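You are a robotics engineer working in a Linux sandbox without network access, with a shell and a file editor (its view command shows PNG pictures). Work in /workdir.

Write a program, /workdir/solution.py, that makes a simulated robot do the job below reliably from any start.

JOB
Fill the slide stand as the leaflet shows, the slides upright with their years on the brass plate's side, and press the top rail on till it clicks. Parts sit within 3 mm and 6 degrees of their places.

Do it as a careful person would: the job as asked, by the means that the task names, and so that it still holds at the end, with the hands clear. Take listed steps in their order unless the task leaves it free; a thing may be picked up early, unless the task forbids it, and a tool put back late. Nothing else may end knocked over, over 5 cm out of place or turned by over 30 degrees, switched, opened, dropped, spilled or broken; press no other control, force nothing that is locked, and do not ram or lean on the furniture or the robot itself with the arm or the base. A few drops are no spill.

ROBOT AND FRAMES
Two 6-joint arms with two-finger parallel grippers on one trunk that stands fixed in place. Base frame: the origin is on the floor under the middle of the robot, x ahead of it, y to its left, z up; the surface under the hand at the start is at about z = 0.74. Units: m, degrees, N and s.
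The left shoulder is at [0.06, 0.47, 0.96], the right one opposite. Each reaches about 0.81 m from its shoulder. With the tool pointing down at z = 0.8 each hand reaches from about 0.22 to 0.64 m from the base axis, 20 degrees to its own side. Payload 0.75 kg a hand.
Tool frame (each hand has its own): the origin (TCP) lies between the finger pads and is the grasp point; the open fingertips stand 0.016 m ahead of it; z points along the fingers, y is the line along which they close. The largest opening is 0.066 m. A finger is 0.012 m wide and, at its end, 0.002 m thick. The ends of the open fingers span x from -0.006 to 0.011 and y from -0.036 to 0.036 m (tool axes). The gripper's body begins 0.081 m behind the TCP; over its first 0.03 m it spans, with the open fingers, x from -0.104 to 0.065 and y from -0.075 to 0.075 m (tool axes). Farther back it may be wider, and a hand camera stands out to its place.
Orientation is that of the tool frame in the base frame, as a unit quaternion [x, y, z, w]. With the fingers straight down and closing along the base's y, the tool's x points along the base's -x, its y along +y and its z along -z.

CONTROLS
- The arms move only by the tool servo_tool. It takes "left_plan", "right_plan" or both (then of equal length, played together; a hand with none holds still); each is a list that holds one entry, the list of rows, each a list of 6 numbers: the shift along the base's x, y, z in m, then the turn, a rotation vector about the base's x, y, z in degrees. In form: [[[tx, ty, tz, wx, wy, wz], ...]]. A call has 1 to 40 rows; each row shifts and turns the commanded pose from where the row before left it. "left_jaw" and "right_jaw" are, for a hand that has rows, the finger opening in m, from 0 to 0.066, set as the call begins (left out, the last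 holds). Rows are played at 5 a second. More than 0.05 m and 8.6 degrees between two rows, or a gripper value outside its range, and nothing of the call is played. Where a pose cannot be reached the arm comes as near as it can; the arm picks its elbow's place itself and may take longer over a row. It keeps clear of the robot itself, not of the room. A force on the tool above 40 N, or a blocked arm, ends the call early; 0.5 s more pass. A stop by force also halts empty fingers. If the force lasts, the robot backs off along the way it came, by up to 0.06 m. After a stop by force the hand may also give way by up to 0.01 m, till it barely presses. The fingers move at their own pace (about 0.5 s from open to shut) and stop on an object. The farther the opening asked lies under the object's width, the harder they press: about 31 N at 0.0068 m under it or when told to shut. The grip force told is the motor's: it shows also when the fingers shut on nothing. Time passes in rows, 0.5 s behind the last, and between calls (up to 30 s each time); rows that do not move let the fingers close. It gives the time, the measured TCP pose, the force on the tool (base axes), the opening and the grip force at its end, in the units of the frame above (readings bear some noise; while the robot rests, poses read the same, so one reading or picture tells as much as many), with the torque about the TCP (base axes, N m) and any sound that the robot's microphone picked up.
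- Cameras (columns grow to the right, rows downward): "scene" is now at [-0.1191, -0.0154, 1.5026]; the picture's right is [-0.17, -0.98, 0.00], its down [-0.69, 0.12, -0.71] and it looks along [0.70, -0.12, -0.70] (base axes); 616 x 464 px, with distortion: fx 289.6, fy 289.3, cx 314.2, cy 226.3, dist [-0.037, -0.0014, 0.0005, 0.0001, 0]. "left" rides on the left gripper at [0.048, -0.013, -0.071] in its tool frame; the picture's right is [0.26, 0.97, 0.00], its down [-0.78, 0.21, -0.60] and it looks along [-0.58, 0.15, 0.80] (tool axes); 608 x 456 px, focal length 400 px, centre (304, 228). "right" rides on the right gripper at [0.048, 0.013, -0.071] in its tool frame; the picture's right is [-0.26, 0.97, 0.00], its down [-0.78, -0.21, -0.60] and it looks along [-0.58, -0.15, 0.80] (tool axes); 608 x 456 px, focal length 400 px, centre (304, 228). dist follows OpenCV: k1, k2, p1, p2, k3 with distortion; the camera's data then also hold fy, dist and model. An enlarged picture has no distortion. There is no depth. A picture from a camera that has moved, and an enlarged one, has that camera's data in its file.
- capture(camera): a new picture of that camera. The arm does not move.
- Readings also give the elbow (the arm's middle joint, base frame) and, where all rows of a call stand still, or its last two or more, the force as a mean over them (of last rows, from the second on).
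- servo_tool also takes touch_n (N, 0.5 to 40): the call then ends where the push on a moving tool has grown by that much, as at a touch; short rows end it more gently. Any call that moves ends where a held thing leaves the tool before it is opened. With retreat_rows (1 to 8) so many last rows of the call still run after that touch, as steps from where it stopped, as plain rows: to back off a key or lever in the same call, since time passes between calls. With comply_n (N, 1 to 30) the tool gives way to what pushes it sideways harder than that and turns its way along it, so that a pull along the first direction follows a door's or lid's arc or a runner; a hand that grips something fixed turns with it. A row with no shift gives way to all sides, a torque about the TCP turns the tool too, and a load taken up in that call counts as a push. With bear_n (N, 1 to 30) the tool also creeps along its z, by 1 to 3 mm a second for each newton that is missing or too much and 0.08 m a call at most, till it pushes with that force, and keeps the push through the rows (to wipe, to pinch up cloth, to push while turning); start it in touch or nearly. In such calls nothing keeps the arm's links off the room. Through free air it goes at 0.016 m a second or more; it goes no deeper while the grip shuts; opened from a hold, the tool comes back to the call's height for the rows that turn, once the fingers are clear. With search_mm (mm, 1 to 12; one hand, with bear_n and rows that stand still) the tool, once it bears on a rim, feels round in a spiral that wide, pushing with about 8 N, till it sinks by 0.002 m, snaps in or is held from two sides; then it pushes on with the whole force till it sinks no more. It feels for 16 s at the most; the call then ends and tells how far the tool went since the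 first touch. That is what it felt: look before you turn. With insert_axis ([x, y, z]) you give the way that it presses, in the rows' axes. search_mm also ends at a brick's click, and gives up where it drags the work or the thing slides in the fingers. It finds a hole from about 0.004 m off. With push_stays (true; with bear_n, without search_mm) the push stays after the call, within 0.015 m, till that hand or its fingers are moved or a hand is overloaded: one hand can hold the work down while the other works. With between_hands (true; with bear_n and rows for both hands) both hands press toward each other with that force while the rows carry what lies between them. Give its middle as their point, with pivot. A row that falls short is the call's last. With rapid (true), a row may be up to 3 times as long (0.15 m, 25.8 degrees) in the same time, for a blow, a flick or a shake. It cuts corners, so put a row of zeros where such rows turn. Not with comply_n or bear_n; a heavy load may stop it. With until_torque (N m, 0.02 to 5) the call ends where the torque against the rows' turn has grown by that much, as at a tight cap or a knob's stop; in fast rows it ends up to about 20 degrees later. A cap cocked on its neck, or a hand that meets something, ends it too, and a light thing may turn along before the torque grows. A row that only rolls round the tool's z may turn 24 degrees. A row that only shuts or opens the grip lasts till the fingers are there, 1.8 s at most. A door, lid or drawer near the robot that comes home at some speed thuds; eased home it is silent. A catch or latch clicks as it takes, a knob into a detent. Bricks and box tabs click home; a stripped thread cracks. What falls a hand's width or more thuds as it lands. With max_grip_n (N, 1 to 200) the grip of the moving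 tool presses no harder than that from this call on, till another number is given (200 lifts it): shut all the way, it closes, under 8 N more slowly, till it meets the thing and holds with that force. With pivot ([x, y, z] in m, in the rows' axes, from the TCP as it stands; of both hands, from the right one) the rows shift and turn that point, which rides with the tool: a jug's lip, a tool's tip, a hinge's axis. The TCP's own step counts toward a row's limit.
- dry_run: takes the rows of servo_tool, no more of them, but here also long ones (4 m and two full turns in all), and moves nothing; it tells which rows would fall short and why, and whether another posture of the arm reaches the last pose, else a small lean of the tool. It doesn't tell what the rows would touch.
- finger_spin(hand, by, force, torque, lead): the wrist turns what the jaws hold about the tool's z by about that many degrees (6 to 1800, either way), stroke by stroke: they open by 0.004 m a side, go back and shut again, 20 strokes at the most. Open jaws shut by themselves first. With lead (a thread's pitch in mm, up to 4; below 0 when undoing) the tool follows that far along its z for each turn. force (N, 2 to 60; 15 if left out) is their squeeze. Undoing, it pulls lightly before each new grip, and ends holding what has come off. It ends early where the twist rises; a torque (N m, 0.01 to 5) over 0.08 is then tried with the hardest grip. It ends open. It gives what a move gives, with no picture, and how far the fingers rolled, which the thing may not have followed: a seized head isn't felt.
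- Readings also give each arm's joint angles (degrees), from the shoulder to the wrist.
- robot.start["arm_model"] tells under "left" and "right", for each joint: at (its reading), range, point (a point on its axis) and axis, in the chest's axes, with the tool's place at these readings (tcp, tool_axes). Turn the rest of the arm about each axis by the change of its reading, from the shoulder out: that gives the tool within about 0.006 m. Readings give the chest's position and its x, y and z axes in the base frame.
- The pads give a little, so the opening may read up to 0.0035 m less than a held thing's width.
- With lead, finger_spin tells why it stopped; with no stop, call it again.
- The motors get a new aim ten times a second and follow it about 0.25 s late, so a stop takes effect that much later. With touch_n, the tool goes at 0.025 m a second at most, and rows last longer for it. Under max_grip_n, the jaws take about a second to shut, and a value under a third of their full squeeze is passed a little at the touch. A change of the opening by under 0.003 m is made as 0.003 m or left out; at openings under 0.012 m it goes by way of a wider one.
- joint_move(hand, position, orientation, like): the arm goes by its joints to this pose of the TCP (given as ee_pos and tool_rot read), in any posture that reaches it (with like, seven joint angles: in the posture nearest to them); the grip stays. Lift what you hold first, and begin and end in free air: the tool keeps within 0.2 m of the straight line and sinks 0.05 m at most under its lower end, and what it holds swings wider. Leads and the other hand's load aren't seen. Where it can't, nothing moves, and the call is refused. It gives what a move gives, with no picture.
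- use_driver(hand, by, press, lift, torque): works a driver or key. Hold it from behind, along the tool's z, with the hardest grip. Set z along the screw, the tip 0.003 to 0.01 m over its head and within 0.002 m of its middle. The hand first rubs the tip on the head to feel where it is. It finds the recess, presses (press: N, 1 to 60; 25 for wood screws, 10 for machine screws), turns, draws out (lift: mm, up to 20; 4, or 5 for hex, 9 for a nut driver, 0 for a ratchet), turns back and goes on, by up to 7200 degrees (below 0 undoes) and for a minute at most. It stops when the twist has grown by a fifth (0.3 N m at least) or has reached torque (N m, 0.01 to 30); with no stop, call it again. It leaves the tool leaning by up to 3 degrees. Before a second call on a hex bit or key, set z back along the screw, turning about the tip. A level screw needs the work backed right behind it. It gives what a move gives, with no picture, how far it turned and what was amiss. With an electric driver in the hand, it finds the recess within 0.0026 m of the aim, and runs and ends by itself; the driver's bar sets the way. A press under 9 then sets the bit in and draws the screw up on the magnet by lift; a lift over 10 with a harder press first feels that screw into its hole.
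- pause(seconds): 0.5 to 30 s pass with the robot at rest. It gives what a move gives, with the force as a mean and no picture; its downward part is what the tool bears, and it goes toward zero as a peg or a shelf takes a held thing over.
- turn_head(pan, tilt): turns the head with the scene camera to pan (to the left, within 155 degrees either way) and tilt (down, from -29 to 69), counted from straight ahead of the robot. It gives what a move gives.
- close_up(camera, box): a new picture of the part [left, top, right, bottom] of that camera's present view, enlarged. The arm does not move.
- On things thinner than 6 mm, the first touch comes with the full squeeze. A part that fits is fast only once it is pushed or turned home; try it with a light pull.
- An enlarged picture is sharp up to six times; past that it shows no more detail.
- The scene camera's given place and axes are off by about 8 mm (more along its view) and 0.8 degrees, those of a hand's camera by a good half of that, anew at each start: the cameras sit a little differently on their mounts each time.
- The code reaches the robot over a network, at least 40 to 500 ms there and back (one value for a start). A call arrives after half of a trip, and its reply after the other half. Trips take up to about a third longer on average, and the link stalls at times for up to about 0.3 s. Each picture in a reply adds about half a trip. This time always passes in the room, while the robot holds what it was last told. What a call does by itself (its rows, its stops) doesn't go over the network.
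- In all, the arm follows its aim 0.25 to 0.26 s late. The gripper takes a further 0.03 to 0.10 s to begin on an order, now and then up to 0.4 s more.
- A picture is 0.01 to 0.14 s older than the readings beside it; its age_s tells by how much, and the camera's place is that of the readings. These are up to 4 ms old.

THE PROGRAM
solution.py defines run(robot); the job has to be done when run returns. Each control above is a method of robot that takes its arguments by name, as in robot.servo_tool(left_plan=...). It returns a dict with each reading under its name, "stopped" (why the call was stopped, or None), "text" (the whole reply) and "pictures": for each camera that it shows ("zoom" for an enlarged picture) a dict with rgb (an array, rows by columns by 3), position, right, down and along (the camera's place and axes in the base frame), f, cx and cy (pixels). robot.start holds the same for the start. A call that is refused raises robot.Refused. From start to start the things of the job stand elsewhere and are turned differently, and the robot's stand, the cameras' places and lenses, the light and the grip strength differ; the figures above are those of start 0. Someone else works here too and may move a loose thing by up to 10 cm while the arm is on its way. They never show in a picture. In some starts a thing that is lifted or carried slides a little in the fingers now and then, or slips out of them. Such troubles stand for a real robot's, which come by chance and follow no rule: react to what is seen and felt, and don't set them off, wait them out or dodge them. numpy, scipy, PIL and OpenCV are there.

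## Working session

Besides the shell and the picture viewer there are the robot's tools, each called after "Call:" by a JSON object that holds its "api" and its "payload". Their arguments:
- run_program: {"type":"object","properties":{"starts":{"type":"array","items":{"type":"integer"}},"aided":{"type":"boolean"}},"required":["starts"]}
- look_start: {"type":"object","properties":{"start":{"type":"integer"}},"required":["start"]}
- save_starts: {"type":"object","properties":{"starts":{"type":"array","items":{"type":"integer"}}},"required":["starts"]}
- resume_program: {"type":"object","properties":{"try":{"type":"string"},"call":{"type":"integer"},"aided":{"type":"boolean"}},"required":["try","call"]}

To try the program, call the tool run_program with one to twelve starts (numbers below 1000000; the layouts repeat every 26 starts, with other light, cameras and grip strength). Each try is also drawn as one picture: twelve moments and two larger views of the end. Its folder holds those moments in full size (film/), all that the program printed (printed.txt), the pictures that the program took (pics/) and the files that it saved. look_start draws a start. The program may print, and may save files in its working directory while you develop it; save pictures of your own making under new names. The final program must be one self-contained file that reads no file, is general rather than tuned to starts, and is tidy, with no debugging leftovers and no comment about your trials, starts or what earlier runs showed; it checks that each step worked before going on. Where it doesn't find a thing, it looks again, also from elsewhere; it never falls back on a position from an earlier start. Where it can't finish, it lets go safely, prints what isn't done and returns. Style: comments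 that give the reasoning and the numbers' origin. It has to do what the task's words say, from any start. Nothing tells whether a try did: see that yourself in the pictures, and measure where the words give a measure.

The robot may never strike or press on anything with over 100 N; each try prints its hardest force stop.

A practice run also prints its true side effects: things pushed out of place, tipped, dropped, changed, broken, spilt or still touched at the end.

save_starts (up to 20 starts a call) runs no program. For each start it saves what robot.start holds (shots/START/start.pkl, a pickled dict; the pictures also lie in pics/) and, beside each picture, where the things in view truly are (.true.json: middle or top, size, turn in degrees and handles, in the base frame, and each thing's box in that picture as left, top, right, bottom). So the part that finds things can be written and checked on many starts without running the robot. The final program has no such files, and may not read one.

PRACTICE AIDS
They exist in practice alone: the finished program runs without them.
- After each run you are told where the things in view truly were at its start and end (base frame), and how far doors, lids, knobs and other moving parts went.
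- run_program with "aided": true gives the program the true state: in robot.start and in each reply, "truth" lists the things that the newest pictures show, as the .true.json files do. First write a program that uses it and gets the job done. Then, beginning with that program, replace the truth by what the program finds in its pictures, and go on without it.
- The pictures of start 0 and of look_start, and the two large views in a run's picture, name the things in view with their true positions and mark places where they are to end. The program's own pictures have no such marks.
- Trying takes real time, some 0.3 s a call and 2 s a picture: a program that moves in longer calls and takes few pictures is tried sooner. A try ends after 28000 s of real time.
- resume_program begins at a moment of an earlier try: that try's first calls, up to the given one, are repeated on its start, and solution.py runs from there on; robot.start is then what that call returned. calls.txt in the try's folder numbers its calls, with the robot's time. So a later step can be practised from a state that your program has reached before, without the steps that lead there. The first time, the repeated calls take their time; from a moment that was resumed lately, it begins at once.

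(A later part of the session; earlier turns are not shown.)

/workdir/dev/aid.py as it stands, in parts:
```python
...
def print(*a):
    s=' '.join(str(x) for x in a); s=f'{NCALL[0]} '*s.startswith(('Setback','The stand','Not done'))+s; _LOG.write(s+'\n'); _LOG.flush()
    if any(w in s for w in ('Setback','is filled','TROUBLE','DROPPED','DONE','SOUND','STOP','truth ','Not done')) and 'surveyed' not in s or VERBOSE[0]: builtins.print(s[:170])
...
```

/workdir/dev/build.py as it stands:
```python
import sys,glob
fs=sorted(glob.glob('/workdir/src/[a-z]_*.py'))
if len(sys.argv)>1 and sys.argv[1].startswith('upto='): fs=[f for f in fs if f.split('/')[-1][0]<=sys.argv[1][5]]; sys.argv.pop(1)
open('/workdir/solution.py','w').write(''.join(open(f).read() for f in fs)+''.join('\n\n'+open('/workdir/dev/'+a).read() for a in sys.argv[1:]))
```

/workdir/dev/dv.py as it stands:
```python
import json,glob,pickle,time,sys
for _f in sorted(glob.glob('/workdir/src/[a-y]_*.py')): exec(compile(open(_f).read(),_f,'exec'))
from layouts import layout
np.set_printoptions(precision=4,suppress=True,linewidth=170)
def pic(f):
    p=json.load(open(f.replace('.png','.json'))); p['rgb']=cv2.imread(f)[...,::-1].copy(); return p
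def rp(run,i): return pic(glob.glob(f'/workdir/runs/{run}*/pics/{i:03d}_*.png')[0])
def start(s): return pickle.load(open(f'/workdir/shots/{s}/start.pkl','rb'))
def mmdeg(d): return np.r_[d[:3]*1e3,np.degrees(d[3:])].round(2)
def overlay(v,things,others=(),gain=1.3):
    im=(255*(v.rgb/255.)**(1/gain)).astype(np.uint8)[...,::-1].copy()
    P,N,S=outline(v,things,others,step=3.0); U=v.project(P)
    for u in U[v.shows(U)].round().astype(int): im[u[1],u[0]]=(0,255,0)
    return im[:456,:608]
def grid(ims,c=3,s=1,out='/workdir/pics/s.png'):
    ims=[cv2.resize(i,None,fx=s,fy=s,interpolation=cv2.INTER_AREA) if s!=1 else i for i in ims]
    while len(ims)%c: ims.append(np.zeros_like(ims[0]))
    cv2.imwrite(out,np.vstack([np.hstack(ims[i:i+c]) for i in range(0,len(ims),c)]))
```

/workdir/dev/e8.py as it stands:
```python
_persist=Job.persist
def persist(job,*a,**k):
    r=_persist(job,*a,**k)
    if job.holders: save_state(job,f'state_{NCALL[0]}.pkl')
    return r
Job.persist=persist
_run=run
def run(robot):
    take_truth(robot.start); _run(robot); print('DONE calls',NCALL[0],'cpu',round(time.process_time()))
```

```bash
cd /workdir; cat src/f_job.py | sed -n 1,380p
```

```text
# --------------------------------------------------------------------------------------
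# The job
# --------------------------------------------------------------------------------------
# The leaflet, seen from the brass plate: 1972 (red), 1974 (yellow) and 1975 (blue) from left to
# right below, then 1979 (green), 1981 (white) and 1984 (purple) above them.
SLOT = {c: shift(PITCH * (i % 3 - 1), 0, BASE_TOP + SIDE * (i // 3 + 0.5)) for i, c in enumerate(COLOURS)}
MOUTH = {c: at_height(SLOT[c], POST_TOP + SIDE / 2) for c in COLOURS}     # about to enter its grooves
SLIDE_TILTS = (0, 10, 20, 30, 38)
NARROW = 0.042      # an opening for taking a post or the rail where there is little room
POST_WIDTH, RAIL_WIDTH = 0.0125, 0.0185     # as the jaws read them, to within 4 mm
HALF_TURN = turn("z", 180)


def back_off(T, distance):
    """Tool pose T drawn back between straight up and along the fingers."""
    way = UP - T[:3, 2]
    return shift(*distance * way / norm(way)) @ T


def taking_slack(arm, T):
    """The arm's slack for taking something at poses T: on the way in, and feeling for the table."""
    return np.minimum(arm.slack(shift(z=0.03) @ T), arm.slack(shift(z=-0.01) @ T))


def same_way(T, before):
    """T or T turned end for end, whichever is nearer to the pose before."""
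    return T @ HALF_TURN if before is not None and T[:3, 0] @ before[:3, 0] < 0 else T


class Job:
    def __init__(self, robot):
        self.link = Link(robot)
        self.arms = [Arm(self.link, side) for side in SHOULDER]
        self.head = None
        self.stand = Thing("stand", STAND, None, STAND_BULK)
        self.rail = Thing("rail", RAIL, None, RAIL_BULK)
        self.holders = []
        self.slides = {c: Thing(c, SLIDE[c], None) for c in COLOURS}
        self.seat = {}          # colour: holder
        self.placed = []        # colours in the stand
        self.origin = None      # where the stand was before it was first slid
        self.plate_found = self.capped = False
        self.in_doubt = True    # whether things may have moved since the last survey

    # ---- what stands where -------------------------------------------------------------

    def group(self, thing):
        """A thing with all that sits in it."""
        if thing is self.stand:
            return [thing] + [self.slides[c] for c in self.placed] + [self.rail] * self.capped
        return [thing] + [self.slides[c] for c in self.seat if self.seat[c] is thing]

    def relocate(self, thing, T):
        for member in self.group(thing)[1:]:
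            member.T = T @ inv(thing.T) @ member.T
        thing.T = T

    def carrier(self, thing):
        """The arm that has the thing in its hand, if any."""
        return next((arm for arm in self.arms if arm.load is thing), None)

    @property
    def free_arms(self):
        return [arm for arm in self.arms if arm.load is None]

    @property
    def rail_lies(self):
        return not self.capped and not self.carrier(self.rail)

    def obstacles(self, *but):
        return [t for t in [self.stand, *self.holders] + [self.rail] * self.rail_lies if t not in but]

    def around(self, *but):
        """All that may be in a picture besides these things and what sits in them."""
        carried = [arm for arm in self.arms if arm.load]
        for arm in carried:
            arm.load.T = arm.true @ arm.held
        return [member for t in self.obstacles(*but) for member in self.group(t)] + [arm.load for arm in carried]

    def other(self, arm):
        return self.arms[1 - self.arms.index(arm)]

    def lookouts(self, known):
        """The head; then, for what it cannot see, each free hand from three places. The things
        known so far tell a hand which way its camera truly looks."""
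        yield self.head
        for arm in self.free_arms:
            side = np.sign(SHOULDER[arm.side][1])
            for x, y, inward in ((0.25, 0.44, 10), (0.45, 0.4, 75), (0.25, 0.16, 0)):
                arm.travel(shift(x, side * y, 1.06) @ turn("z", -side * inward) @ pose(DOWN), jaw=OPEN)
                if known:
                    arm.locate(arm.look(), known)
                yield Lookout(self.link, arm)
            arm.park()

    def find(self, models):
        """The poses of the models (things in the frame of the first) and a view of each."""
        found, known = {}, []
        for lookout in self.lookouts(known):
            lookout.search(models, found)
            if len(found) == len(models):
                return zip(*[found[i] for i in range(len(models))])
            known[:] = [Thing(t.name, t.parts, T @ t.T) for i, (T, _) in found.items() for t in models[i]]
        raise Trouble(f"the {next(m for i, m in enumerate(models) if i not in found)[0].name} is nowhere to be seen")

    def survey(self):
        """Finds everything on the table afresh, with the hands out of the picture."""
        for arm in sorted(self.arms, key=lambda a: a.load is not None):
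            arm.park()
        if self.head is None:
            for arm in self.arms:
                arm.find_mount()
            self.link.call("turn_head", pan=0, tilt=50)
            self.head = Lookout(self.link)
        stand, holder, rail = ([Thing(name, parts, np.eye(4))]
                               for name, parts in (("stand", STAND), ("holder", HOLDER), ("rail", self.rail.parts)))
        stand += [Thing(c, SLIDE[c], SLOT[c]) for c in self.placed] + [Thing("rail", RAIL, CAP)] * self.capped
        poses, views = self.find([stand, holder, holder] + [rail] * self.rail_lies)
        if self.plate_found and abs(poses[0][:3, 0] @ self.stand.T[:3, 0]) < np.cos(np.radians(25)):
            self.plate_found = False    # it has turned unexpectedly, and its two ends look alike
        self.relocate(self.stand, same_way(poses[0], self.stand.T))
        if self.rail_lies:
            self.rail.T = same_way(poses[3], self.rail.T)
        if self.holders:
            distances = [[norm(gap(holder.T, T)[:2]) for T in poses[1:3]] for holder in self.holders]
            for holder, i in zip(self.holders, linear_sum_assignment(distances)[1]):
                self.relocate(holder, same_way(poses[1 + i], holder.T))
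        else:
            self.find_slides(poses[1:3], views[1:3])
        if not self.plate_found:
            self.find_plate(views[0])
        trace("surveyed", self)

    def find_slides(self, poses, views):
        """Which way round the two holders lie, and which slide stands in which seat."""
        holders, matches = [], []
        for T, view in zip(poses, views):
            holder, ways = Thing("holder", HOLDER, T, HOLDER_BULK), (T, T @ HALF_TURN)
            match = np.nan_to_num([[[colour_match(view, way @ seat, c, [holder, self.stand]) for c in COLOURS]
                                    for seat in SEATS] for way in ways], nan=0.5)
            best = match.max(2).sum(1).argmax()
            holder.T = ways[best]
            holders.append(holder)
            matches += list(match[best])
        seats, colours = linear_sum_assignment(matches, maximize=True)
        if np.sort(np.array(matches)[seats, colours])[1] < 0.5:     # one may be hidden; it is the one left over
            raise Trouble("the six slides are not all seen in their holders")
        self.holders = holders
        for seat, colour in zip(seats, np.array(COLOURS)[colours]):
            self.seat[colour] = holders[seat // 3]
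            self.slides[colour].T = holders[seat // 3].T @ SEATS[seat % 3]

    def find_plate(self, view):
        """Turns the stand's model so that its plate lies where the real one does. If the head
        sees neither long side well, the hands look."""
        side = plate_side(view, self.stand, self.around(self.stand))
        for arm in sorted(self.free_arms, key=lambda a: norm(SHOULDER[a.side] - self.stand.T[:3, 3])):
            if side == 0:
                eye = SHOULDER[arm.side] + [0.2, 0, 0]
                face = np.sign(carry(inv(self.stand.T), eye)[1])
                azimuths = yaw_of(self.stand.T) + face * np.array([90, 65, 115, 45, 135])
                arm.travel(self.vantage(arm, carry(self.stand.T, [0, 0, 0.04]), azimuths, [0.33], (15, 25, 35)))
                side = plate_side(self.sight(arm, self.stand), self.stand, self.around(self.stand))
        if side == 0:
            raise Trouble("the brass plate is not seen")
        if side < 0:
            self.relocate(self.stand, self.stand.T @ HALF_TURN)
        self.plate_found = True

    def sight(self, arm, thing, mm=7.0, degrees=3.0, view=None):
        """One picture that tells the arm where it is relative to the thing."""
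        view = view or arm.look()
        things, others = self.group(thing), self.around(thing)
        fit = arm.locate(view, things, others, mm, degrees)
        if fit and thing is self.stand and not fit.good(0.85):
            # Had it been pushed along by one post's pitch, most of the outline would still fit.
            for x in (-PITCH, PITCH):
                moved = [Thing(t.name, t.parts, thing.T @ shift(x) @ inv(thing.T) @ t.T) for t in things]
                rival = Fit([view], moved, others, thing.T, spread([2, 0.5, 0.5], 0.3)).refine((3, 2))
                if rival.support > fit.support + 10:
                    raise Trouble("the stand is not where it was")
        if not fit:
            raise Trouble(f"the {thing.name} is not where it was")
        return view

    def vantages(self, arm, point, azimuths, distances, tilts):
        """Per azimuth, a tool pose that shows the point between the open fingers, and the room that
        the arm has there (up to 1 cm). The first distance and tilt with most room are taken."""
        poses = np.array([shift(*point) @ turn("z", azimuth + 90) @ turn("x", tilt) @ turn("z", 90) @ pose(DOWN)
                          @ shift(*-distance * arm.mount[:3, 2] - arm.mount[:3, 3])
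                          for azimuth, distance, tilt in itertools.product(azimuths, distances, tilts)])
        room = np.min([arm.slack(poses), body_clearance(poses, self.obstacles()) - 0.02,
                       hand_clearance(poses, self.other(arm).true) - 0.02], axis=0).clip(max=0.01)
        index = np.arange(len(poses)).reshape(len(azimuths), -1)
        best = index[:, 0] + room[index].argmax(1)
        return poses[best], room[best]

    def vantage(self, *arguments):
        poses, room = self.vantages(*arguments)
        return poses[room.argmax()]

    # ---- taking hold, and sliding things over the table --------------------------------

    def approach(self, arm, thing, target):
        """Comes to just above the target, with a look from afar and one from there."""
        self.other(arm).park()
        arm.travel(back_off(target, 0.075), jaw=OPEN)
        self.sight(arm, thing)
        arm.settle(back_off(target, 0.034), 0.003)
        return self.sight(arm, thing, 3, 1.5)

    def seize(self, arm, thing, G):
        """Takes the stand or the rail from above, with the jaws as wide open as there is room for."""
        target, others = thing.T @ G, self.obstacles(thing)
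        view = self.approach(arm, thing, target)
        if thing is self.rail:      # one plain bar does not show well how far away it is
            opening = next((w for w in (OPEN, 0.054) if finger_clearance(target, w, others) > 0.008), NARROW)
            arm.settle(shift(z=0.022) @ target, 0.002, jaw=opening)
            arm.feel_table()
            arm.glide(target, step=0.005)
        else:
            arm.settle(target, 0.002, jaw=NARROW)
        if abs(arm.grip(0) - self.grips_on(thing)[1]) > 0.004:
            raise Trouble(f"the grip on the {thing.name} failed")
        return view

    def let_go(self, arm):
        arm.load = None
        arm.grip(np.clip(arm.reading("width") + 0.012, 0.045, OPEN))
        arm.glide(back_off(arm.true, 0.055), step=0.015)

    def put_down(self, arm):
        """Sets what the hand carries, if anything, down at its source."""
        if arm.load:
            self.other(arm).park()
            arm.travel(shift(z=0.025) @ arm.source)
            arm.feel_down()
            arm.relax()
            arm.move_by(z=0.002)    # a fingertip on the table would jam as it opens
            arm.load.T = arm.source @ arm.held
            self.let_go(arm)

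    def grips_on(self, thing):
        """The grips by which the stand or the rail can be slid, and the width between the jaws."""
        if thing is self.rail:
            return RAIL_GRIPS, RAIL_WIDTH
        if self.capped:
            return CAPPED_GRIPS, RAIL_WIDTH
        return POST_GRIPS if self.placed else BARE_POST_GRIPS, POST_WIDTH

    def shove(self, thing, penalty, is_done):
        """Slides a thing over the table, with as many fresh grips as the arms' reach calls for,
        towards where the penalty is least. Returns whether that is done."""
        for _ in range(8):
            if is_done(thing.T):
                return True
            leg = self.next_leg(thing, penalty)
            if not leg and thing is self.rail and thing.T[0, 3] > 0.5:
                leg = self.twisting_leg()
            if not leg:
                break
            arm, G, path = leg
            trace("shove", thing, arm, G, path, len(path))
            self.seize(arm, thing, inv(thing.T) @ path[0] @ G)
            self.drag(arm, thing, path, G)
            self.survey()
        return is_done(thing.T)

    def next_leg(self, thing, penalty):
        """The arm and grip that get the thing farthest on its way, and its poses up to there."""
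        others, grips, best = self.obstacles(thing), self.grips_on(thing)[0], (0, None)
        path = Floor(thing, others, grips, self.free_arms).way(penalty)
        if path is None:
            return None
        if thing is self.stand:
            # It may twist in the jaws; after under a quarter turn it is still plain which end is which.
            path = path[np.cumprod(np.abs(wrap(yaw_of(path) - yaw_of(thing.T))) < 80) > 0]
        for arm, (G, drawback) in itertools.product(self.free_arms, grips):
            T = path @ G
            room = np.minimum(arm.slack(T) - 0.006, body_clearance(T, others) - 0.015)
            steps = int(np.cumprod(room > 0).sum())
            if (steps > 1 and taking_slack(arm, T[0]) > 0.006 and body_clearance(T[0], [thing]) > 0.015
                    and finger_clearance(T[0], NARROW, others) > 0.002):
                merit = (steps + 6 * (steps == len(path))) / (1 + 0.25 * drawback) + 100 * min(room[:steps].min(), 0.02)
                best = max(best, (merit, (arm, G, path[:steps])), key=lambda b: b[0])
        return best[1]

    def twisting_leg(self):
        """A hand gains reach by leaning along the rail. One that lies far off and crosswise is
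        therefore taken askew: the shutting jaws turn it, and it is drawn 3 cm nearer."""
        others, best = self.obstacles(self.rail), (0, None)
        for arm, twist, (G, _) in itertools.product(self.free_arms, (-20, 20, -40, 40), RAIL_GRIPS):
            swept = [self.rail.T @ shift(G[0, 3]) @ turn("z", s * twist) @ shift(-G[0, 3]) for s in (0.5, 1)]
            way = (SHOULDER[arm.side] - (swept[1] @ G)[:3, 3])[:2]
            path = np.array([swept[1], shift(*0.03 * way / norm(way)) @ swept[1]])
            T, lying = path @ G, np.array([swept[0], *path])
            room = min(taking_slack(arm, T[0]) - 0.006, body_clearance(T, others).min() - 0.015,
                       finger_clearance(T[0], OPEN, others) - 0.008,
                       clearance(lying, rim(0.1, 0.011, 0.005), others).min() - 0.003,
                       ROOM[1, 0] - (lying[:, 0, 3] + 0.1 * np.abs(lying[:, 0, 0])).max())
            best = max(best, (room, (arm, G, path)), key=lambda b: b[0])
        return best[1]

    def drag(self, arm, thing, path, G):
        if thing is self.stand and self.origin is None:
            self.origin = thing.T
        # The hand takes most of the weight (the stand's is 7 N), or friction would twist the
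        # thing out of the jaws, but it leaves no height to fall.
        error, lift = gap(arm.true, arm.read), (5 if thing is self.stand else 2) * arm.give()[2]
        tools = [nudge(shift(z=lift) @ T @ G, -error) for T in path]
        poses = [arm.aim]
        for T in tools + [shift(z=-lift) @ tools[-1]]:
            # A nearly straight arm goes slowly, or its joints' friction reads as 40 N on the tool.
            poses += route(arm.side, poses[-1], T, 0.013 if posture(arm.side, T)[0] < 0.56 else 0.005, 4.5)
        try:
            arm.play(poses[1:], touching=True)
        finally:
            self.relocate(thing, flattened(nudge(arm.read, error) @ inv(G)))
        trace("dragged", thing.T[:2, 3].round(3), round(yaw_of(thing.T)))
        arm.relax()
        self.let_go(arm)

    # ---- the work place ----------------------------------------------------------------

    def slide_options(self, colour, stand):
        """(arm, grip, spare reach) for each way to bring a slide to the stand at poses `stand`."""
        options, slide = [], self.slides[colour]
        entering = stand @ shift(z=0.02) @ MOUTH[colour]
        arm = self.carrier(slide)
        if arm:
            return [(arm, inv(arm.held), arm.slack(entering @ inv(arm.held)))]
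        still = Thing("stand", STAND, on_table(0, 0, 0), STAND_BULK)
        for arm, G in itertools.product(self.arms, map(slide_grip, SLIDE_TILTS)):
            taking = slide.T @ G
            spare = arm.slack(np.array([taking, shift(z=0.025) @ taking])).min() + 0.015
            if spare > 0.015:
                spare = np.minimum(spare, arm.slack(entering @ G))
                options.append((arm, G, np.minimum(spare, body_clearance(still.T @ inv(stand) @ taking, [still]))))
        return options

    def cap_reach(self, arm, G, stand):
        """The spare reach for putting the rail, held by grip G, on the stand: one way round and
        the other. A hand that leans away from its shoulder leaves the other no room to watch."""
        T = np.array([[shift(z=z) @ stand @ CAP @ way @ G for way in (np.eye(4), HALF_TURN)] for z in (0.035, 0)])
        return np.minimum(arm.slack(T), 0.04 - 0.1 * T[..., 1, 2] * np.sign(SHOULDER[arm.side][1])).min(0)

    def ease(self, stand, names):
        """The spare reach for the most awkward of these parts, with the stand at poses `stand`."""
        def spares(name):
            if name in self.slides:
                return [option[2] for option in self.slide_options(name, stand)]
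            arm = self.carrier(self.rail)
            grips = [(arm, inv(arm.held))] if arm else [(a, top_grip(0, 0.009, 0, 0)) for a in self.arms]
            # Near the robot, and more so crosswise, the black rail would be seen against its dark platform.
            out = stand[..., 0, 3] - 0.3 - 0.05 * stand[..., 1, 0] ** 2
            return [np.minimum(self.cap_reach(a, G, stand).max(0), out) for a, G in grips]

        return np.min([np.max([np.full(stand.shape[:-2], -1.0)] + spares(name), axis=0) for name in names], axis=0)

    def bring_stand(self, name):
        """The two shoulders are 0.94 m apart, so the stand has to be close before the robot for
        both hands to reach into it. It is slid there, and the rail out of its way first."""
        def penalty(P):
            cost = np.full(len(P), np.inf)
            near = (P[:, 0, 3] < 0.46) & (np.abs(P[:, 1, 3]) < 0.2)
            if near.any():
                cost[near] = 40 * np.maximum(0.035 - self.ease(P[near], to_do), 0)
            return cost

        in_hand = any(arm.load for arm in self.arms)
        to_do = [name] if in_hand else [c for c in COLOURS if c not in self.placed] + ["rail"]
        begun = self.placed or in_hand      # from then on, it is moved only if it has to be
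        if self.ease(self.stand.T, [name]) > 0.008 if begun else self.ease(self.stand.T, to_do) > 0.02:
            return
        path = Floor(self.stand, self.holders, self.grips_on(self.stand)[0], self.free_arms).way(penalty)
        if path is None:
            raise Trouble("there is no room to bring the stand within reach")
        if self.rail_lies:
```

```bash
cd /workdir; sed -n 380,730p src/f_job.py
```

```text
        if self.rail_lies:
            self.ready_rail(path)
        self.shove(self.stand, penalty, lambda T: self.ease(T, to_do) > 0.02)
        if self.ease(self.stand.T, [name]) < 0.008:
            raise Trouble("the stand cannot be slid within reach")

    # ---- slides ------------------------------------------------------------------------

    def fetch_slide(self, colour):
        slide, holder = self.slides[colour], self.seat[colour]
        options = self.slide_options(colour, self.stand.T)
        if not options:
            raise Trouble(f"the {colour} slide is out of reach")
        # Of the ways with reach to spare, the one nearest to 20 degrees of tilt gives the best view.
        arm, G, _ = max(options, key=lambda o: min(o[2], 0.035) - abs(lean_of(o[1]) - 160) / 5000)
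        trace("slide", colour, arm, G)
        view = self.approach(arm, holder, slide.T @ G)
        # The slide is free to stand anywhere along its groove.
        others = [t for t in self.group(holder) if t is not slide]
        fit = fit_near([view], [slide], others, slide.T, spread([3, 0.3, 0.3], 0.3))
        trace("slide", view, fit)
        if fit.good():
            slide.T = fit.motion @ slide.T
        if year_contrast(view, slide) < 0.2:    # print gives 0.5 or more, a bare frame under 0.1
            slide.T = slide.T @ HALF_TURN
            raise Trouble(f"the {colour} slide has no year on this side")
        arm.settle(slide.T @ G, 0.002, jaw=0.061)
        if abs(arm.grip(SIDE - 0.006) - SIDE) > 0.004:
            raise Trouble(f"the grip on the {colour} slide failed")
        arm.carry_off(slide)
        del self.seat[colour]
        if holder not in self.seat.values():
            holder.bulk = HOLDER_BULK[:1]
        arm.move_by(z=0.028, step=0.007)

    def sight_slide(self, arm, target, mm=2.5, degrees=1.0):
        """One picture of the held slide and the stand. Returns how far the slide is off the target."""
        view, slide = arm.look(), arm.load
        slide.T = arm.true @ arm.held
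        # It can slip in the jaws' plane, and turn about the line of closing.
        fit = fit_either(view, [slide], self.group(self.stand), slide.T,
                         spread(1.5, [3, 1.5, 1.5]), spread([2, 2, 6], [8, 3, 3]))
        trace("held", view, fit)
        if not fit.good():
            raise Trouble(f"the {slide.name} slide is not seen in the hand")
        slide.T = fit.motion @ slide.T
        arm.held = inv(arm.true) @ slide.T
        view.hide(slide)
        self.sight(arm, self.stand, mm, degrees, view)
        slide.T = arm.true @ arm.held
        return gap(inv(target) @ slide.T, np.eye(4))

    def feed(self, arm, mouth):
        """Lowers the held slide into the grooves under mouth, which take it within 2.5 mm."""
        self.other(arm).park()
        # For the first look the hand is held more upright, or the stand would be out of its view.
        tilt = np.degrees(np.arcsin(arm.held[2, 1]))
        arm.travel(shift(z=0.03) @ mouth @ turn("x", np.clip(tilt, -12, 12) - tilt) @ inv(arm.held))
        self.sight_slide(arm, mouth, 7, 3)
        miss = 0
        for attempt in range(9):
            # A hand that has just swung wide stays higher, lest the slide catch on a post.
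            arm.settle(arm.bringing(shift(z=0.006 + 0.008 * (miss > 0.004)) @ mouth))
            off = self.sight_slide(arm, mouth)
            trace("over", off)
            miss = np.abs(off[:2]).max()
            if miss > 0.0013 + 0.0001 * attempt or off[2] > 0.0105 or norm(off[3:]) > np.radians(2):
                continue
            # Down till the fingertips are 4 mm above the posts.
            tool = arm.bringing(mouth)
            room = fingertip_height(tool, SIDE) - POST_TOP - 0.004
            arm.glide(shift(z=-min(room, 0.018)) @ tool, step=0.006)
            off = self.sight_slide(arm, mouth)
            trace("in", off)
            if off[2] < -0.007 and np.abs(off[:2]).max() < 0.0025:
                return
        raise Trouble(f"the {arm.load.name} slide does not go into its grooves")

    def sits(self, arm, colour):
        """Whether a look from a face of the stand shows the slide right down in its slot."""
        slide = Thing(colour, SLIDE[colour], self.stand.T @ SLOT[colour])
        faces = sorted(yaw_of(self.stand.T) + np.array([-90, 90]), key=lambda a: abs(wrap(a - yaw_of(arm.true))))
        self.other(arm).park()
        arm.travel(self.vantage(arm, slide.T[:3, 3], faces, [0.27], (12, 24, 0)), jaw=OPEN)
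        view = self.sight(arm, self.stand)
        fit = fit_near([view], [slide], [t for t in self.group(self.stand) if t.name != colour], slide.T, spread(1, 1))
        trace("seated", view, fit)
        return fit.good(0.58, 25) and abs(fit.d[2]) < 0.0018

    def fill(self, colour):
        slide, arms = self.slides[colour], self.arms
        if colour in self.seat or self.carrier(slide):
            self.bring_stand(colour)
            if not self.carrier(slide):
                self.fetch_slide(colour)
            arm = self.carrier(slide)
            self.feed(arm, self.stand.T @ MOUTH[colour])
            arm.load = None
            arm.grip(0.06)
            arm.move_by(z=0.025, jaw=OPEN)
            arms = [arm, self.other(arm)]
        if not any(self.sits(arm, colour) for arm in arms):
            raise Trouble(f"the {colour} slide is not in its slot")
        slide.T = self.stand.T @ SLOT[colour]
        self.placed.append(colour)

    # ---- the rail ----------------------------------------------------------------------

    def capping_options(self, stand):
        """(arm, grip, merit) for each grip with which the rail can be put on."""
        options = []
        for arm, (G, drawback) in itertools.product(self.arms, CAPPING_GRIPS):
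            spare = self.cap_reach(arm, G, stand).max()
            if spare > 0.015 or drawback == 0:
                options.append((arm, G, min(spare, 0.03) - drawback / 200))
        return options

    def capping_merits(self, options, rail, stand):
        """Per option and rail pose, the least of its merit and the room there is for taking the rail."""
        things = [*self.holders, Thing("stand", STAND, stand, STAND_BULK)]
        merits = np.array([np.minimum(merit, taking_slack(arm, rail @ G)) for arm, G, merit in options])
        for merit, (_, G, _) in zip(merits, options):
            worth = (merit > 0) & (merit > merits.max(0) - 0.008)
            T = rail[worth] @ G
            room = np.minimum(body_clearance(T, things) - 0.005, finger_clearance(T, NARROW, things) + 0.006)
            merit[worth] = np.minimum(merit[worth], room)
            merit[~worth] = np.minimum(merit[~worth], 0)
        return merits

    def ready_rail(self, path):
        """Slides the rail off the stand's path, to where a hand can take it near its middle."""
        def gap_to_path(P):
            return np.min([rail_gap(P, T) for T in path], axis=0)

        def ease(P):
            return self.capping_merits(options, P, path[-1]).max(0)

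        def penalty(P):
            cost = np.where(gap_to_path(P) > 0.03, 0, np.inf)
            if np.any(cost == 0):
                cost[cost == 0] = 40 * np.maximum(0.02 - ease(P[cost == 0]), 0)
            return cost

        def is_done(T):
            if len(path) > 1:       # it may also stay if the stand only moves away from it
                return gap_to_path(T) > min(0.018, rail_gap(T, path[0]) - 0.002)
            return ease(T[None]) > 0.008

        options = self.capping_options(path[-1])
        if not self.shove(self.rail, penalty, is_done):
            # For the next attempt, the stand makes room for a hand at the rail.
            self.shove(self.stand, lambda P: 40 * np.maximum(0.08 - rail_gap(self.rail.T, P), 0),
                       lambda T: rail_gap(self.rail.T, T) > 0.06)
            raise Trouble("the rail cannot be slid to where it is needed")

    def fetch_rail(self):
        """Picks the rail up. One that has fallen may lie on any of its faces; it is given quarter
        turns, all the same way round, till the open one is down."""
        for _ in range(5):
            self.ready_rail([self.stand.T])
            options = self.capping_options(self.stand.T)
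            arm, G, _ = options[self.capping_merits(options, self.rail.T[None], self.stand.T).argmax()]
            trace("cap", arm, G)
            view = self.seize(arm, self.rail, G)
            trace("lies", arm, view, self.rail)
            # On its side the rail measures 16 to 17 mm between the pads, otherwise 19.4 or more.
            if self.rail.parts is FALLEN_RAIL and arm.reading("width") > 0.0185 and not shows_hollow(view, self.rail):
                self.rail.parts = RAIL
            arm.carry_off(self.rail)
            arm.move_by(z=0.02)
            if self.rail.parts is RAIL:
                return
            self.put_down(self.pass_rail(arm, G))
            self.survey()
        raise Trouble("the rail cannot be turned open side down")

    def pass_rail(self, giver, G):
        """Hands the rail over in the air and returns the taker. Each hand leans 45 degrees to its
        own side, so the taker gets the other two faces; it holds 7 cm from the giver."""
        taker, ways = self.other(giver), []
        facing = 90 - 90 * np.sign(SHOULDER[giver.side][1])
        away = 1 if G[0, 2] > -0.01 else -1     # the end that the giver's body leans away from
        for x, yaw, spin in itertools.product((0.34, 0.38, 0.42), (0, -20, 20), (0, 180)):
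            before, after = (shift(x, 0, 0.97) @ turn("z", facing + yaw) @ turn("x", lean) @ shift(z=-RAIL_TOP / 2)
                             for lean in (-45, 45))
            taking = top_grip(G[0, 3] + 0.07 * away, 0.004, spin, 0)    # deep, as the arms' readings differ
            ways.append((min(giver.slack(before @ G), taker.slack(after @ taking), 0.03), before, after, taking))
        _, before, after, taking = max(ways, key=lambda way: way[0])
        giver.travel(before @ G)
        taker.travel(after @ taking @ shift(z=-0.06), jaw=OPEN)
        trace("passing", giver, taker)
        taker.settle(after @ taking, 0.002)
        if taker.grip(0) < 0.012:
            raise Trouble("the other hand misses the rail")
        trace("passing", giver, taker)
        self.rail.T = after
        taker.carry_off(self.rail)
        places = on_table(*lattice(np.arange(0.36, 0.6, 0.02), np.arange(-0.34, 0.35, 0.02), range(0, 360, 15)).T)
        room = np.min([taker.slack(places @ taking), body_clearance(places @ taking, self.obstacles()) - 0.01,
                       clearance(places, rim(0.1, 0.02, 0.005), self.obstacles())], axis=0)
        taker.source = places[room.argmax()] @ taking
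        self.let_go(giver)
        return taker

    def views_around(self, watcher, tilts):
        """Pictures of the stand's top from three places over up to 70 degrees."""
        point, side = carry(self.stand.T @ CAP, [0, 0, 0]), 90 * np.sign(SHOULDER[watcher.side][1])
        poses, room = self.vantages(watcher, point, side + np.arange(-70, 71, 10), (0.37, 0.4, 0.34), tilts)
        a, b = max(((a, a + apart) for apart in range(3, 8) for a in range(15 - apart)),
                   key=lambda ends: (room[ends[0]:ends[1] + 1].min(), ends[1] - ends[0], -abs(sum(ends) - 14)))
        first, last = sorted(poses[[a, b]], key=lambda T: norm(gap(T, watcher.true)[:3]))
        middle = poses[(a + b) // 2]
        if norm(gap(first, watcher.true)[:3]) > 0.02:
            watcher.travel(middle, first, jaw=OPEN)
        views = []
        for T in (first, middle, last):
            if T is not first:
                watcher.travel(T)
            with suppress(Trouble):
                views.append(self.sight(watcher, self.stand))
        if len(views) < 2:
            raise Trouble("the stand is not where it was")
        return views

    def sight_rail(self, arm):
        """How far the held rail is off its place. The hand that holds it sees little else, so the
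        other one looks: from the side, and more steeply if the rail is lost against the dark robot."""
        rail, stand, sigma = self.rail, self.group(self.stand), spread([9, 6, 6], 3)
        arm.relax()     # or it would creep on between the pictures
        for tilts in ((24, 32, 18), (6, 12, 18)):
            views = self.views_around(self.other(arm), tilts)
            guesses = [fit_wide(view, [rail], stand, rail.T, sigma).d for view in views]
            fits = [Fit(views, [rail], stand, rail.T, sigma, d).refine((10, 6, 4, 3)) for d in guesses]
            fit = slid_along(max(fits, key=lambda f: f.score), rail.T)
            for view in views:
                trace("rail", view, fit)
            if fit.good(0.48, 45):
                rail.T = fit.motion @ rail.T
                arm.held = inv(arm.true) @ rail.T
                return gap(inv(same_way(self.stand.T @ CAP, rail.T)) @ rail.T, np.eye(4))
        raise Trouble("the rail is not seen over the stand")

    def cap(self):
        if self.capped:
            return
        self.bring_stand("rail")
        if not self.carrier(self.rail):
            self.fetch_rail()
        arm = self.carrier(self.rail)
        cap = self.stand.T @ CAP @ turn("z", 180 * self.cap_reach(arm, inv(arm.held), self.stand.T).argmax())
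        self.other(arm).park()
        arm.travel(shift(z=0.035) @ cap @ inv(arm.held))
        clicks = self.link.clicks
        self.seat_rail(arm, cap)
        if not arm.press(lambda: self.link.clicks > clicks):
            arm.move_by(z=0.02)
            raise Trouble("the rail does not click")
        self.capped, self.rail.T = True, cap
        self.let_go(arm)
        self.other(arm).park()

    def seat_rail(self, arm, cap):
        self.sight_rail(arm)
        for attempt in range(6):
            arm.settle(arm.bringing(shift(z=RAIL_SKIRT + 0.005) @ cap))
            off = self.sight_rail(arm)
            trace("rail over", off)
            # The skirt has 3 mm of play all round; the ends are 0.1 m from the middle.
            miss = max(abs(off[0]), abs(off[1]) + 0.1 * abs(off[5]))
            if miss > 0.002 + 0.0002 * attempt or abs(off[4]) > np.radians(1.5):
                continue
            # The joints set off unevenly, so the hand is lined up once more just before the touch.
            tool = arm.bringing(cap)
            arm.settle(shift(z=RAIL_SKIRT + 0.002) @ tool, 0.0007)
            arm.glide(shift(z=-0.002) @ tool, step=0.005)
            off = self.sight_rail(arm)
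            trace("rail on", off)
            if off[2] + 0.09 * abs(off[4]) < RAIL_SKIRT - 0.0015:
                return
        raise Trouble("the rail does not go over the posts")

    def put_back(self):
        """Slides the stand, by its rail if that is on, to where it stood."""
        def misses(P):
            return (norm(P[..., :2, 3] - self.origin[:2, 3], axis=-1) / 0.05,
                    np.abs(wrap(yaw_of(P) - yaw_of(self.origin))) / 30)

        # The task allows 5 cm and 30 degrees; 3 cm and 18 degrees leave room for what is mis-seen.
        if self.origin is not None:
            if not self.shove(self.stand, lambda P: 5 * np.hypot(*misses(P)), lambda T: max(misses(T)) < 0.6):
                raise Trouble("the stand cannot be slid back")

    # ---- setbacks ----------------------------------------------------------------------

    def withdraw(self):
        """After a setback: lets go of what is only being slid, and keeps what is being carried,
        unless it is the rail with an unknown face up."""
        for arm in self.arms:
            arm.resume()
            if arm.load is None and (arm.read[2, 3] < CLEAR - 0.03 or arm.reading("width") < 0.03):
                with suppress(Trouble):     # parking has another way out
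                    self.let_go(arm)
        if self.rail.parts is FALLEN_RAIL and self.carrier(self.rail):
            self.put_down(self.carrier(self.rail))

    def persist(self, step, *arguments, tries=6):
        """Does one step. After a setback the hands draw back and all is surveyed anew."""
        for attempt in range(tries):
            try:
                if self.in_doubt:
                    self.withdraw()
                    self.survey()
                    self.in_doubt = False
                step(*arguments)
                return True
            except (Trouble, self.link.robot.Refused) as trouble:
                print(f"Setback: {trouble}.")
                self.in_doubt = True
                if attempt % 2:     # a wrong look may have misled an arm as to its own error
                    for arm in self.arms:
                        arm.errors = []
                if isinstance(trouble, Dropped) and trouble.thing is self.rail:
                    self.rail.parts = FALLEN_RAIL
        return False

    def stand_down(self):
        """Takes anything still in a hand back to where it was picked up, and clears the hands."""
        for step in [self.withdraw] + [partial(do, arm) for do in (self.put_down, Arm.park) for arm in self.arms]:
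            try:
                step()
            except (Trouble, self.link.robot.Refused) as trouble:
                print(f"Setback: {trouble}.")


def run(robot):
    job = Job(robot)
    if all(job.persist(job.fill, colour) for colour in COLOURS):
        job.persist(job.cap, tries=12)
    job.stand_down()
    back = job.persist(job.put_back, tries=4)
    job.stand_down()
    undone = [f"the {c} slide is not in the stand" for c in COLOURS if c not in job.placed]
    undone += ["the rail is not on"] * (not job.capped) + ["the stand is not back where it stood"] * (not back)
    print(f"Not done: {'; '.join(undone)}." if undone else "The stand is filled and the rail has clicked on.")
```

```bash
cd /workdir; cut -c1-150 runs/040_start224/log.txt | head -70
```

```text
147 cap right (array([-0.001,  0.   ,  0.019]), array([ 0.34,  0.  , -0.94]))
150 ov0 locate rail 1.00/65 [ 2.   1.5 -0.9 -0.   0.5  0.3]
152 ov1 locate rail 1.00/81 [-0.5 -0.4 -0.8 -0.  -0.3 -0. ]
159 felt 2.816
166 ov2 locate stand 0.76/317 [-2.3 -1.6 -0.5  0.5  0.3  0. ]
168 ov3 locate stand 0.93/381 [ 1.6  3.1 -1.5  0.7 -1.2  0.1]
170 ov4 locate stand 0.89/423 [-0.9  2.1  0.5  0.  -0.6  0.7]
170 ov5 rail rail 0.50/155 [-4.2  0.6 -2.7 -0.4 -0.5  0.2]
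170 ov6 rail rail 0.50/155 [-4.2  0.6 -2.7 -0.4 -0.5  0.2]
170 ov7 rail rail 0.50/155 [-4.2  0.6 -2.7 -0.4 -0.5  0.2]
173 ov8 locate stand 0.93/400 [ 0.2 -0.3 -0.3  0.1 -0.   0.1]
175 ov9 locate stand 0.93/341 [-0.2 -0.2  0.4 -0.1  0.1  0. ]
177 ov10 locate stand 0.74/293 [ 0.3 -0.1 -0.5  0.   0.   0. ]
177 ov11 rail rail 0.31/132 [ 0.7 -0.5  0.8 -0.2 -0.3 -0.1]
177 ov12 rail rail 0.31/132 [ 0.7 -0.5  0.8 -0.2 -0.3 -0.1]
177 ov13 rail rail 0.31/132 [ 0.7 -0.5  0.8 -0.2 -0.3 -0.1]
179 ov14 locate stand 0.87/228 [-1.1 -1.3  1.9 -0.6  1.   0.4]
181 ov15 locate stand 0.57/217 [ 0.9 -1.6  1.  -0.5  0.3  0.3]
183 ov16 locate stand 0.87/312 [ 0.  -0.2 -0.6 -0.2  0.2  0.4]
183 ov17 rail rail 0.64/129 [ 0.  -0.4 -0.6  0.8 -0.2  0. ]
183 ov18 rail rail 0.64/129 [ 0.  -0.4 -0.6  0.8 -0.2  0. ]
183 ov19 rail rail 0.64/129 [ 0.  -0.4 -0.6  0.8 -0.2  0. ]
183 rail over [-0.5 -3.1 13.6  0.9 -0.6 -0.1]
189 ov20 locate stand 0.89/410 [ 0.6 -0.2 -0.4  0.   0.   0.1]
191 ov21 locate stand 0.89/352 [ 0.1 -0.2  0.5 -0.  -0.2 -0.1]
193 ov22 locate stand 0.71/285 [-0.1  0.2  0.2 -0.1 -0.  -0. ]
193 ov23 rail rail 0.34/133 [ 0.4 -0.3  1.2 -0.6 -0.3 -0.1]
193 ov24 rail rail 0.34/133 [ 0.4 -0.3  1.2 -0.6 -0.3 -0.1]
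193 ov25 rail rail 0.34/133 [ 0.4 -0.3  1.2 -0.6 -0.3 -0.1]
195 ov26 locate stand 0.86/260 [-0.2  0.8  0.  -0.1 -0.   0.1]
197 ov27 locate stand 0.64/211 [ 0.2  0.1  0.1 -0.   0.  -0. ]
199 ov28 locate stand 0.88/315 [0.4 0.4 0.1 0.1 0.1 0.1]
199 ov29 rail rail 0.59/133 [ 0.1 -0.1  0.3  0.7 -0.1 -0.2]
199 ov30 rail rail 0.59/133 [ 0.1 -0.1  0.3  0.7 -0.1 -0.2]
199 ov31 rail rail 0.59/133 [ 0.1 -0.1  0.3  0.7 -0.1 -0.2]
199 rail over [ 1.4  0.1 15.3  0.7 -0.5 -0.5]
205 ov32 locate stand 0.94/363 [ 0.1  0.1 -0.3 -0.1  0.  -0.1]
207 ov33 locate stand 0.91/321 [-0.2  0.3 -0.5 -0.   0.1 -0.1]
209 ov34 locate stand 0.72/245 [-0.1 -0.4 -0.1  0.1  0.1  0. ]
209 ov35 rail rail 0.37/130 [-1.  -0.1  0.4 -1.   0.6 -0.2]
209 ov36 rail rail 0.37/130 [-1.  -0.1  0.4 -1.   0.6 -0.2]
209 ov37 rail rail 0.37/130 [-1.  -0.1  0.4 -1.   0.6 -0.2]
211 ov38 locate stand 0.85/224 [-0.6 -0.5  0.2  0.1 -0.2 -0. ]
213 ov39 locate stand 0.64/174 [-0.6 -0.3  0.3  0.  -0.1 -0.2]
215 ov40 locate stand 0.89/298 [ 0.2 -0.1 -0.  -0.1  0.   0. ]
215 ov41 rail rail 0.56/127 [-0.   0.6  0.3 -0.   0.4 -0.1]
215 ov42 rail rail 0.56/127 [-0.   0.6  0.3 -0.   0.4 -0.1]
215 ov43 rail rail 0.56/127 [-0.   0.6  0.3 -0.   0.4 -0.1]
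215 rail on [ 0.2  0.3  1.4  0.6 -0.5 -0.2]
216 press 4 [-0.2 -1.  -1.  -0.1 -0.1  0.1] [1.2, 4.2, 8.0]
217 press 7 [-0.1 -0.7 -1.2 -0.2  0.   0.3] [-6.1, -13.0, 9.5]
218 press 10 [ 0.1 -0.2 -1.6 -0.3  0.1  0.3] [-6.6, -11.4, 13.7]
219 press 13 [ 0.1  0.  -1.7 -0.3  0.1  0.3] [3.1, 5.3, 20.4]
220 press 16 [ 0.1  0.  -1.8 -0.3  0.1  0.2] [-3.4, -6.7, 20.4]
   SOUND 221 heard: snap
221 press 19 [ 0.  -0.2 -2.7 -0.5  0.1  0.3] [-5.1, -8.8, 22.0]
DONE True
```

```bash
cd /workdir/dev; nproc; cat sim.py | head -120
```

```text
2
"""Kinematic stand-in: checks the planning of all layouts without the simulator."""
import sys,os
os.environ['OMP_NUM_THREADS']=os.environ['OPENBLAS_NUM_THREADS']='1'
exec(open('dv.py').read())
VERB='-v' in sys.argv; SHAKE=int(([a[2:] for a in sys.argv if a.startswith('-d')] or [0])[0])
_print=print
exec(open('aid.py').read().replace("Link.call=call","").replace("open('log.txt','w')","open('/dev/null','w')")); print=_print
class R:
    def __init__(s,n): s.start=start(n); s.n=n
class Good:
    share=1; d=np.zeros(6); motion=np.eye(4)
    def good(s,*a): return True
def fake(job):
    L=job.link; L.now=dict(L.now)
    def setp(a,T): L.now[a.side+'_ee_pos']=T[:3,3]; L.now[a.side+'_tool_rot']=Rotation.from_matrix(T[:3,:3]).as_quat()
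    def play(a,readings,jaw=None,touching=False,**o):
        NCALL[0]+=1
        for T in readings:
            U=tool_pose(a.side,joints(a.side,T)); job.worst=max(job.worst,norm(gap(U,T)[:3]) if T[2,3]<0.93 else 0)
        if readings: setp(a,U); a.aim=a.read
        if jaw is not None: L.now[a.side+'_width']=jaw
    Arm.play=play; Arm.look=lambda a:None; Arm.feel_table=lambda a:None; Arm.press=lambda a,f:True
    Arm.grip=lambda a,j:SIDE if j>0.04 else 0.0163
    Job.sight=lambda *a,**k:None; Arm.feel_down=lambda a:None
    Job.survey=lambda s:[a.park() for a in s.arms]
    def drag(s,arm,thing,path,G):
        if thing is s.stand and s.origin is None: s.origin=thing.T
        job.legs.append(thing.name[0]+str(len(path))); arm.play(list(path@G)); s.relocate(thing,path[-1]); s.let_go(arm)
    Job.drag=drag; Job.sits=lambda *a:True
    Job.sight_slide=lambda s,arm,target,*a:gap(inv(target)@arm.true@arm.held,np.eye(4))
    def sight_rail(s,w):
        w=s.other(w)
        point=carry(s.stand.T@CAP,[0,0,0]); side=90*np.sign(SHOULDER[w.side][1]); arm=s.other(w)
        poses, room = s.vantages(w, point, side + np.arange(-70, 71, 10), (0.37, 0.4, 0.34), (24, 32, 18))
        a, b = max(((a, a + apart) for apart in range(3, 8) for a in range(15 - apart)),key=lambda ends: (room[ends[0]:ends[1] + 1].min(), ends[1] - ends[0], -abs(sum(ends) - 14)))
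        P=poses[[a,b,(a+b)//2]]
        way=np.array(swing(w.side,w.home,P[2])+swing(w.side,P[2],P[0])+swing(w.side,P[2],P[1])); job.legs.append(f'({a},{b}) way {hand_clearance(way,arm.true).min():.3f}')
        job.note=f'cap {arm.side[0]} lean {180-lean_of(arm.true):.0f} slack {slack(arm.side,arm.true):.3f} watcher {[round(float(w.slack(p)),3) for p in P]} apart {hand_clearance(np.array(P),arm.true).min():.3f} sep {abs(wrap(yaw_of(P[0])-yaw_of(P[1]))):.0f}'
        s.rail.T=arm.true@arm.held
        return gap(inv(same_way(s.stand.T@CAP,s.rail.T))@s.rail.T,np.eye(4))
    Job.sight_rail=sight_rail
fit_near=lambda *a:Good(); year_contrast=lambda *a:1.; colour_match=lambda *a:1.
_tr=trace
trace=lambda t,*a: None if a[0] is None or not VERB else _tr(t,*a)
def one(n):
    t0=time.time(); job=Job(R(n)); job.worst=0; job.legs=[]; job.note=''; fake(job); job.survey()
    for k,(c,y) in layout(n).items(): TRUTH[k]=dict(centre=c,yaw=y)
    job.link.call=lambda *a,**k:None
    true_survey(job)
    rng=np.random.default_rng(n+100*SHAKE)
    def shake(th):
        for _ in range(200):
            a=rng.uniform(0,7); T=shift(*rng.uniform(.05,.1)*np.array([np.cos(a),np.sin(a)]))@th.T@turn('z',rng.uniform(-5,5))
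            pts=carry(T,rim(*th.bulk[0][:2],0.005))
            if clearance(np.eye(4),pts,job.obstacles(th))>0.003 and pts[:,0].min()>0.2 and pts[:,0].max()<0.74: job.relocate(th,T); break
    if 0<SHAKE<100: shake(job.rail if SHAKE>=50 else job.stand)
    where=lambda:f'stand {job.stand.T[:2,3].round(3)} {yaw_of(job.stand.T):.0f} rail {job.rail.T[:2,3].round(3)} {yaw_of(job.rail.T):.0f}'
    w0=where()
    def persist(step,*a):
        for k in range(4):
            try: return step(*a)
            except Trouble as e:
                job.legs.append('!'); err=e
        raise err
    try:
        for c in COLOURS: persist(job.fill,c)
        if 100<=SHAKE<150:  # the rail lands near the filled stand
            for _ in range(500):
                T=on_table(*(job.stand.T[:2,3]+rng.uniform(-.17,.17,2)),rng.uniform(0,360)); pts=carry(T,rim(0.1,0.011,0.005))
                if clearance(np.eye(4),pts,job.obstacles(job.rail))>0.002 and rail_gap(T,job.stand.T)<0.05 and pts[:,0].min()>0.2: job.rail.T=T; break
            w0=where()
        if SHAKE>=150: shake(job.rail); w0=where()
        w=job.stand.T; persist(job.cap); job.legs.append('|'); persist(job.put_back)
        if not VERB: return f"{n} ok {' '.join(l for l in job.legs if l[0]!='(')} {time.time()-t0:.0f}s"
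        return f"{n} ok {' '.join(job.legs)} {w[:2,3].round(2)} {yaw_of(w):.0f} clip {job.worst:.3f} {job.note} {time.time()-t0:.0f}s"
    except Trouble as e: return f'{n} TROUBLE {e} {" ".join(l for l in job.legs if l[0]!="(")} {w0} now {where()}'
if __name__=='__main__':
    import multiprocessing as mp
    with mp.Pool(os.cpu_count()) as p:
        R_=p.map(one,[int(a) for a in sys.argv[1:] if a.isdigit()] or range(26),1)
    print('; '.join(r for r in R_ if 'TROUBLE' not in r)); print('\n'.join(r for r in R_ if 'TROUBLE' in r))
```

```bash
cd /workdir/dev; for d in 1 2 3 51 101; do echo "== $d"; python3 sim.py -d$d | tail -n +2; done
```

```text
== 1
8 TROUBLE the stand cannot be slid within reach r7 ! ! ! ! stand [0.653 0.01 ] 83 rail [ 0.363 -0.028] -51 now stand [0.653 0.01 ] 83 rail [ 0.333 -0.118] -36
19 TROUBLE the stand cannot be slid back r9 s16 | s13 s2 ! ! ! ! stand [ 0.612 -0.071] -76 rail [ 0.385 -0.135] 72 now stand [ 0.582 -0.086] -83 rail [ 0.582 -0.086] -83
== 2
7 TROUBLE the stand cannot be slid back r7 s6 s11 s5 | s13 s4 s2 ! ! ! ! stand [0.635 0.029] -105 rail [0.391 0.167] 114 now stand [0.59  0.039] -90 rail [0.59  0.039] 90
8 TROUBLE the stand cannot be slid back r5 s19 | s10 s5 s2 ! ! ! ! stand [0.653 0.065] 84 rail [ 0.363 -0.028] -51 now stand [0.593 0.035] 84 rail [0.593 0.035] 84
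== 3

== 51

== 101
1 TROUBLE the rail cannot be slid to where it is needed r5 s13 s6 ! ! ! ! stand [0.362 0.054] 17 rail [ 0.236 -0.11 ] 89 now stand [0.377 0.099] -13 rail [ 0.236 -0.11 ] 89
```

```bash
cd /workdir/runs; grep -h "Setback" 03[3-8]_*/printed.txt | sed 's/^[0-9]* //' | sort | uniq -c | sort -rn; grep -l "not where it was" 03[3-8]_*/printed.txt
```

```text
     13 Setback: the rail is not seen over the stand.
      5 Setback: the stand is not where it was.
      5 Setback: the rail cannot be slid to where it is needed.
      4 Setback: the rail is not where it was.
      4 Setback: the grip on the rail failed.
      2 Setback: the rail slipped out of the fingers.
      2 Setback: the left arm was stopped: stopped in row 7 (left hand): the force on the tool passed its limit at 40 N (the readings are from after the stop); the commanded p
      2 Setback: the left arm was stopped: stopped in row 6 (left hand): the force on the tool passed its limit at 40 N (the readings are from after the stop); the commanded p
034_start125/printed.txt
034_start140/printed.txt
035_start125/printed.txt
035_start158/printed.txt
037_start202/printed.txt
037_start208/printed.txt
037_start209/printed.txt
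038_start220/printed.txt
038_start221/printed.txt
```

```bash
cd /workdir; python3 dev/build.py aid.py e8.py; python3 - <<'E'
for s in (216,224,229,231,233,234,237,238,244,246,249,250,255,259): print(s,s%26,end='; ')
E
```

```text
216 8; 224 16; 229 21; 231 23; 233 25; 234 0; 237 3; 238 4; 244 10; 246 12; 249 15; 250 16; 255 21; 259 25; 
```

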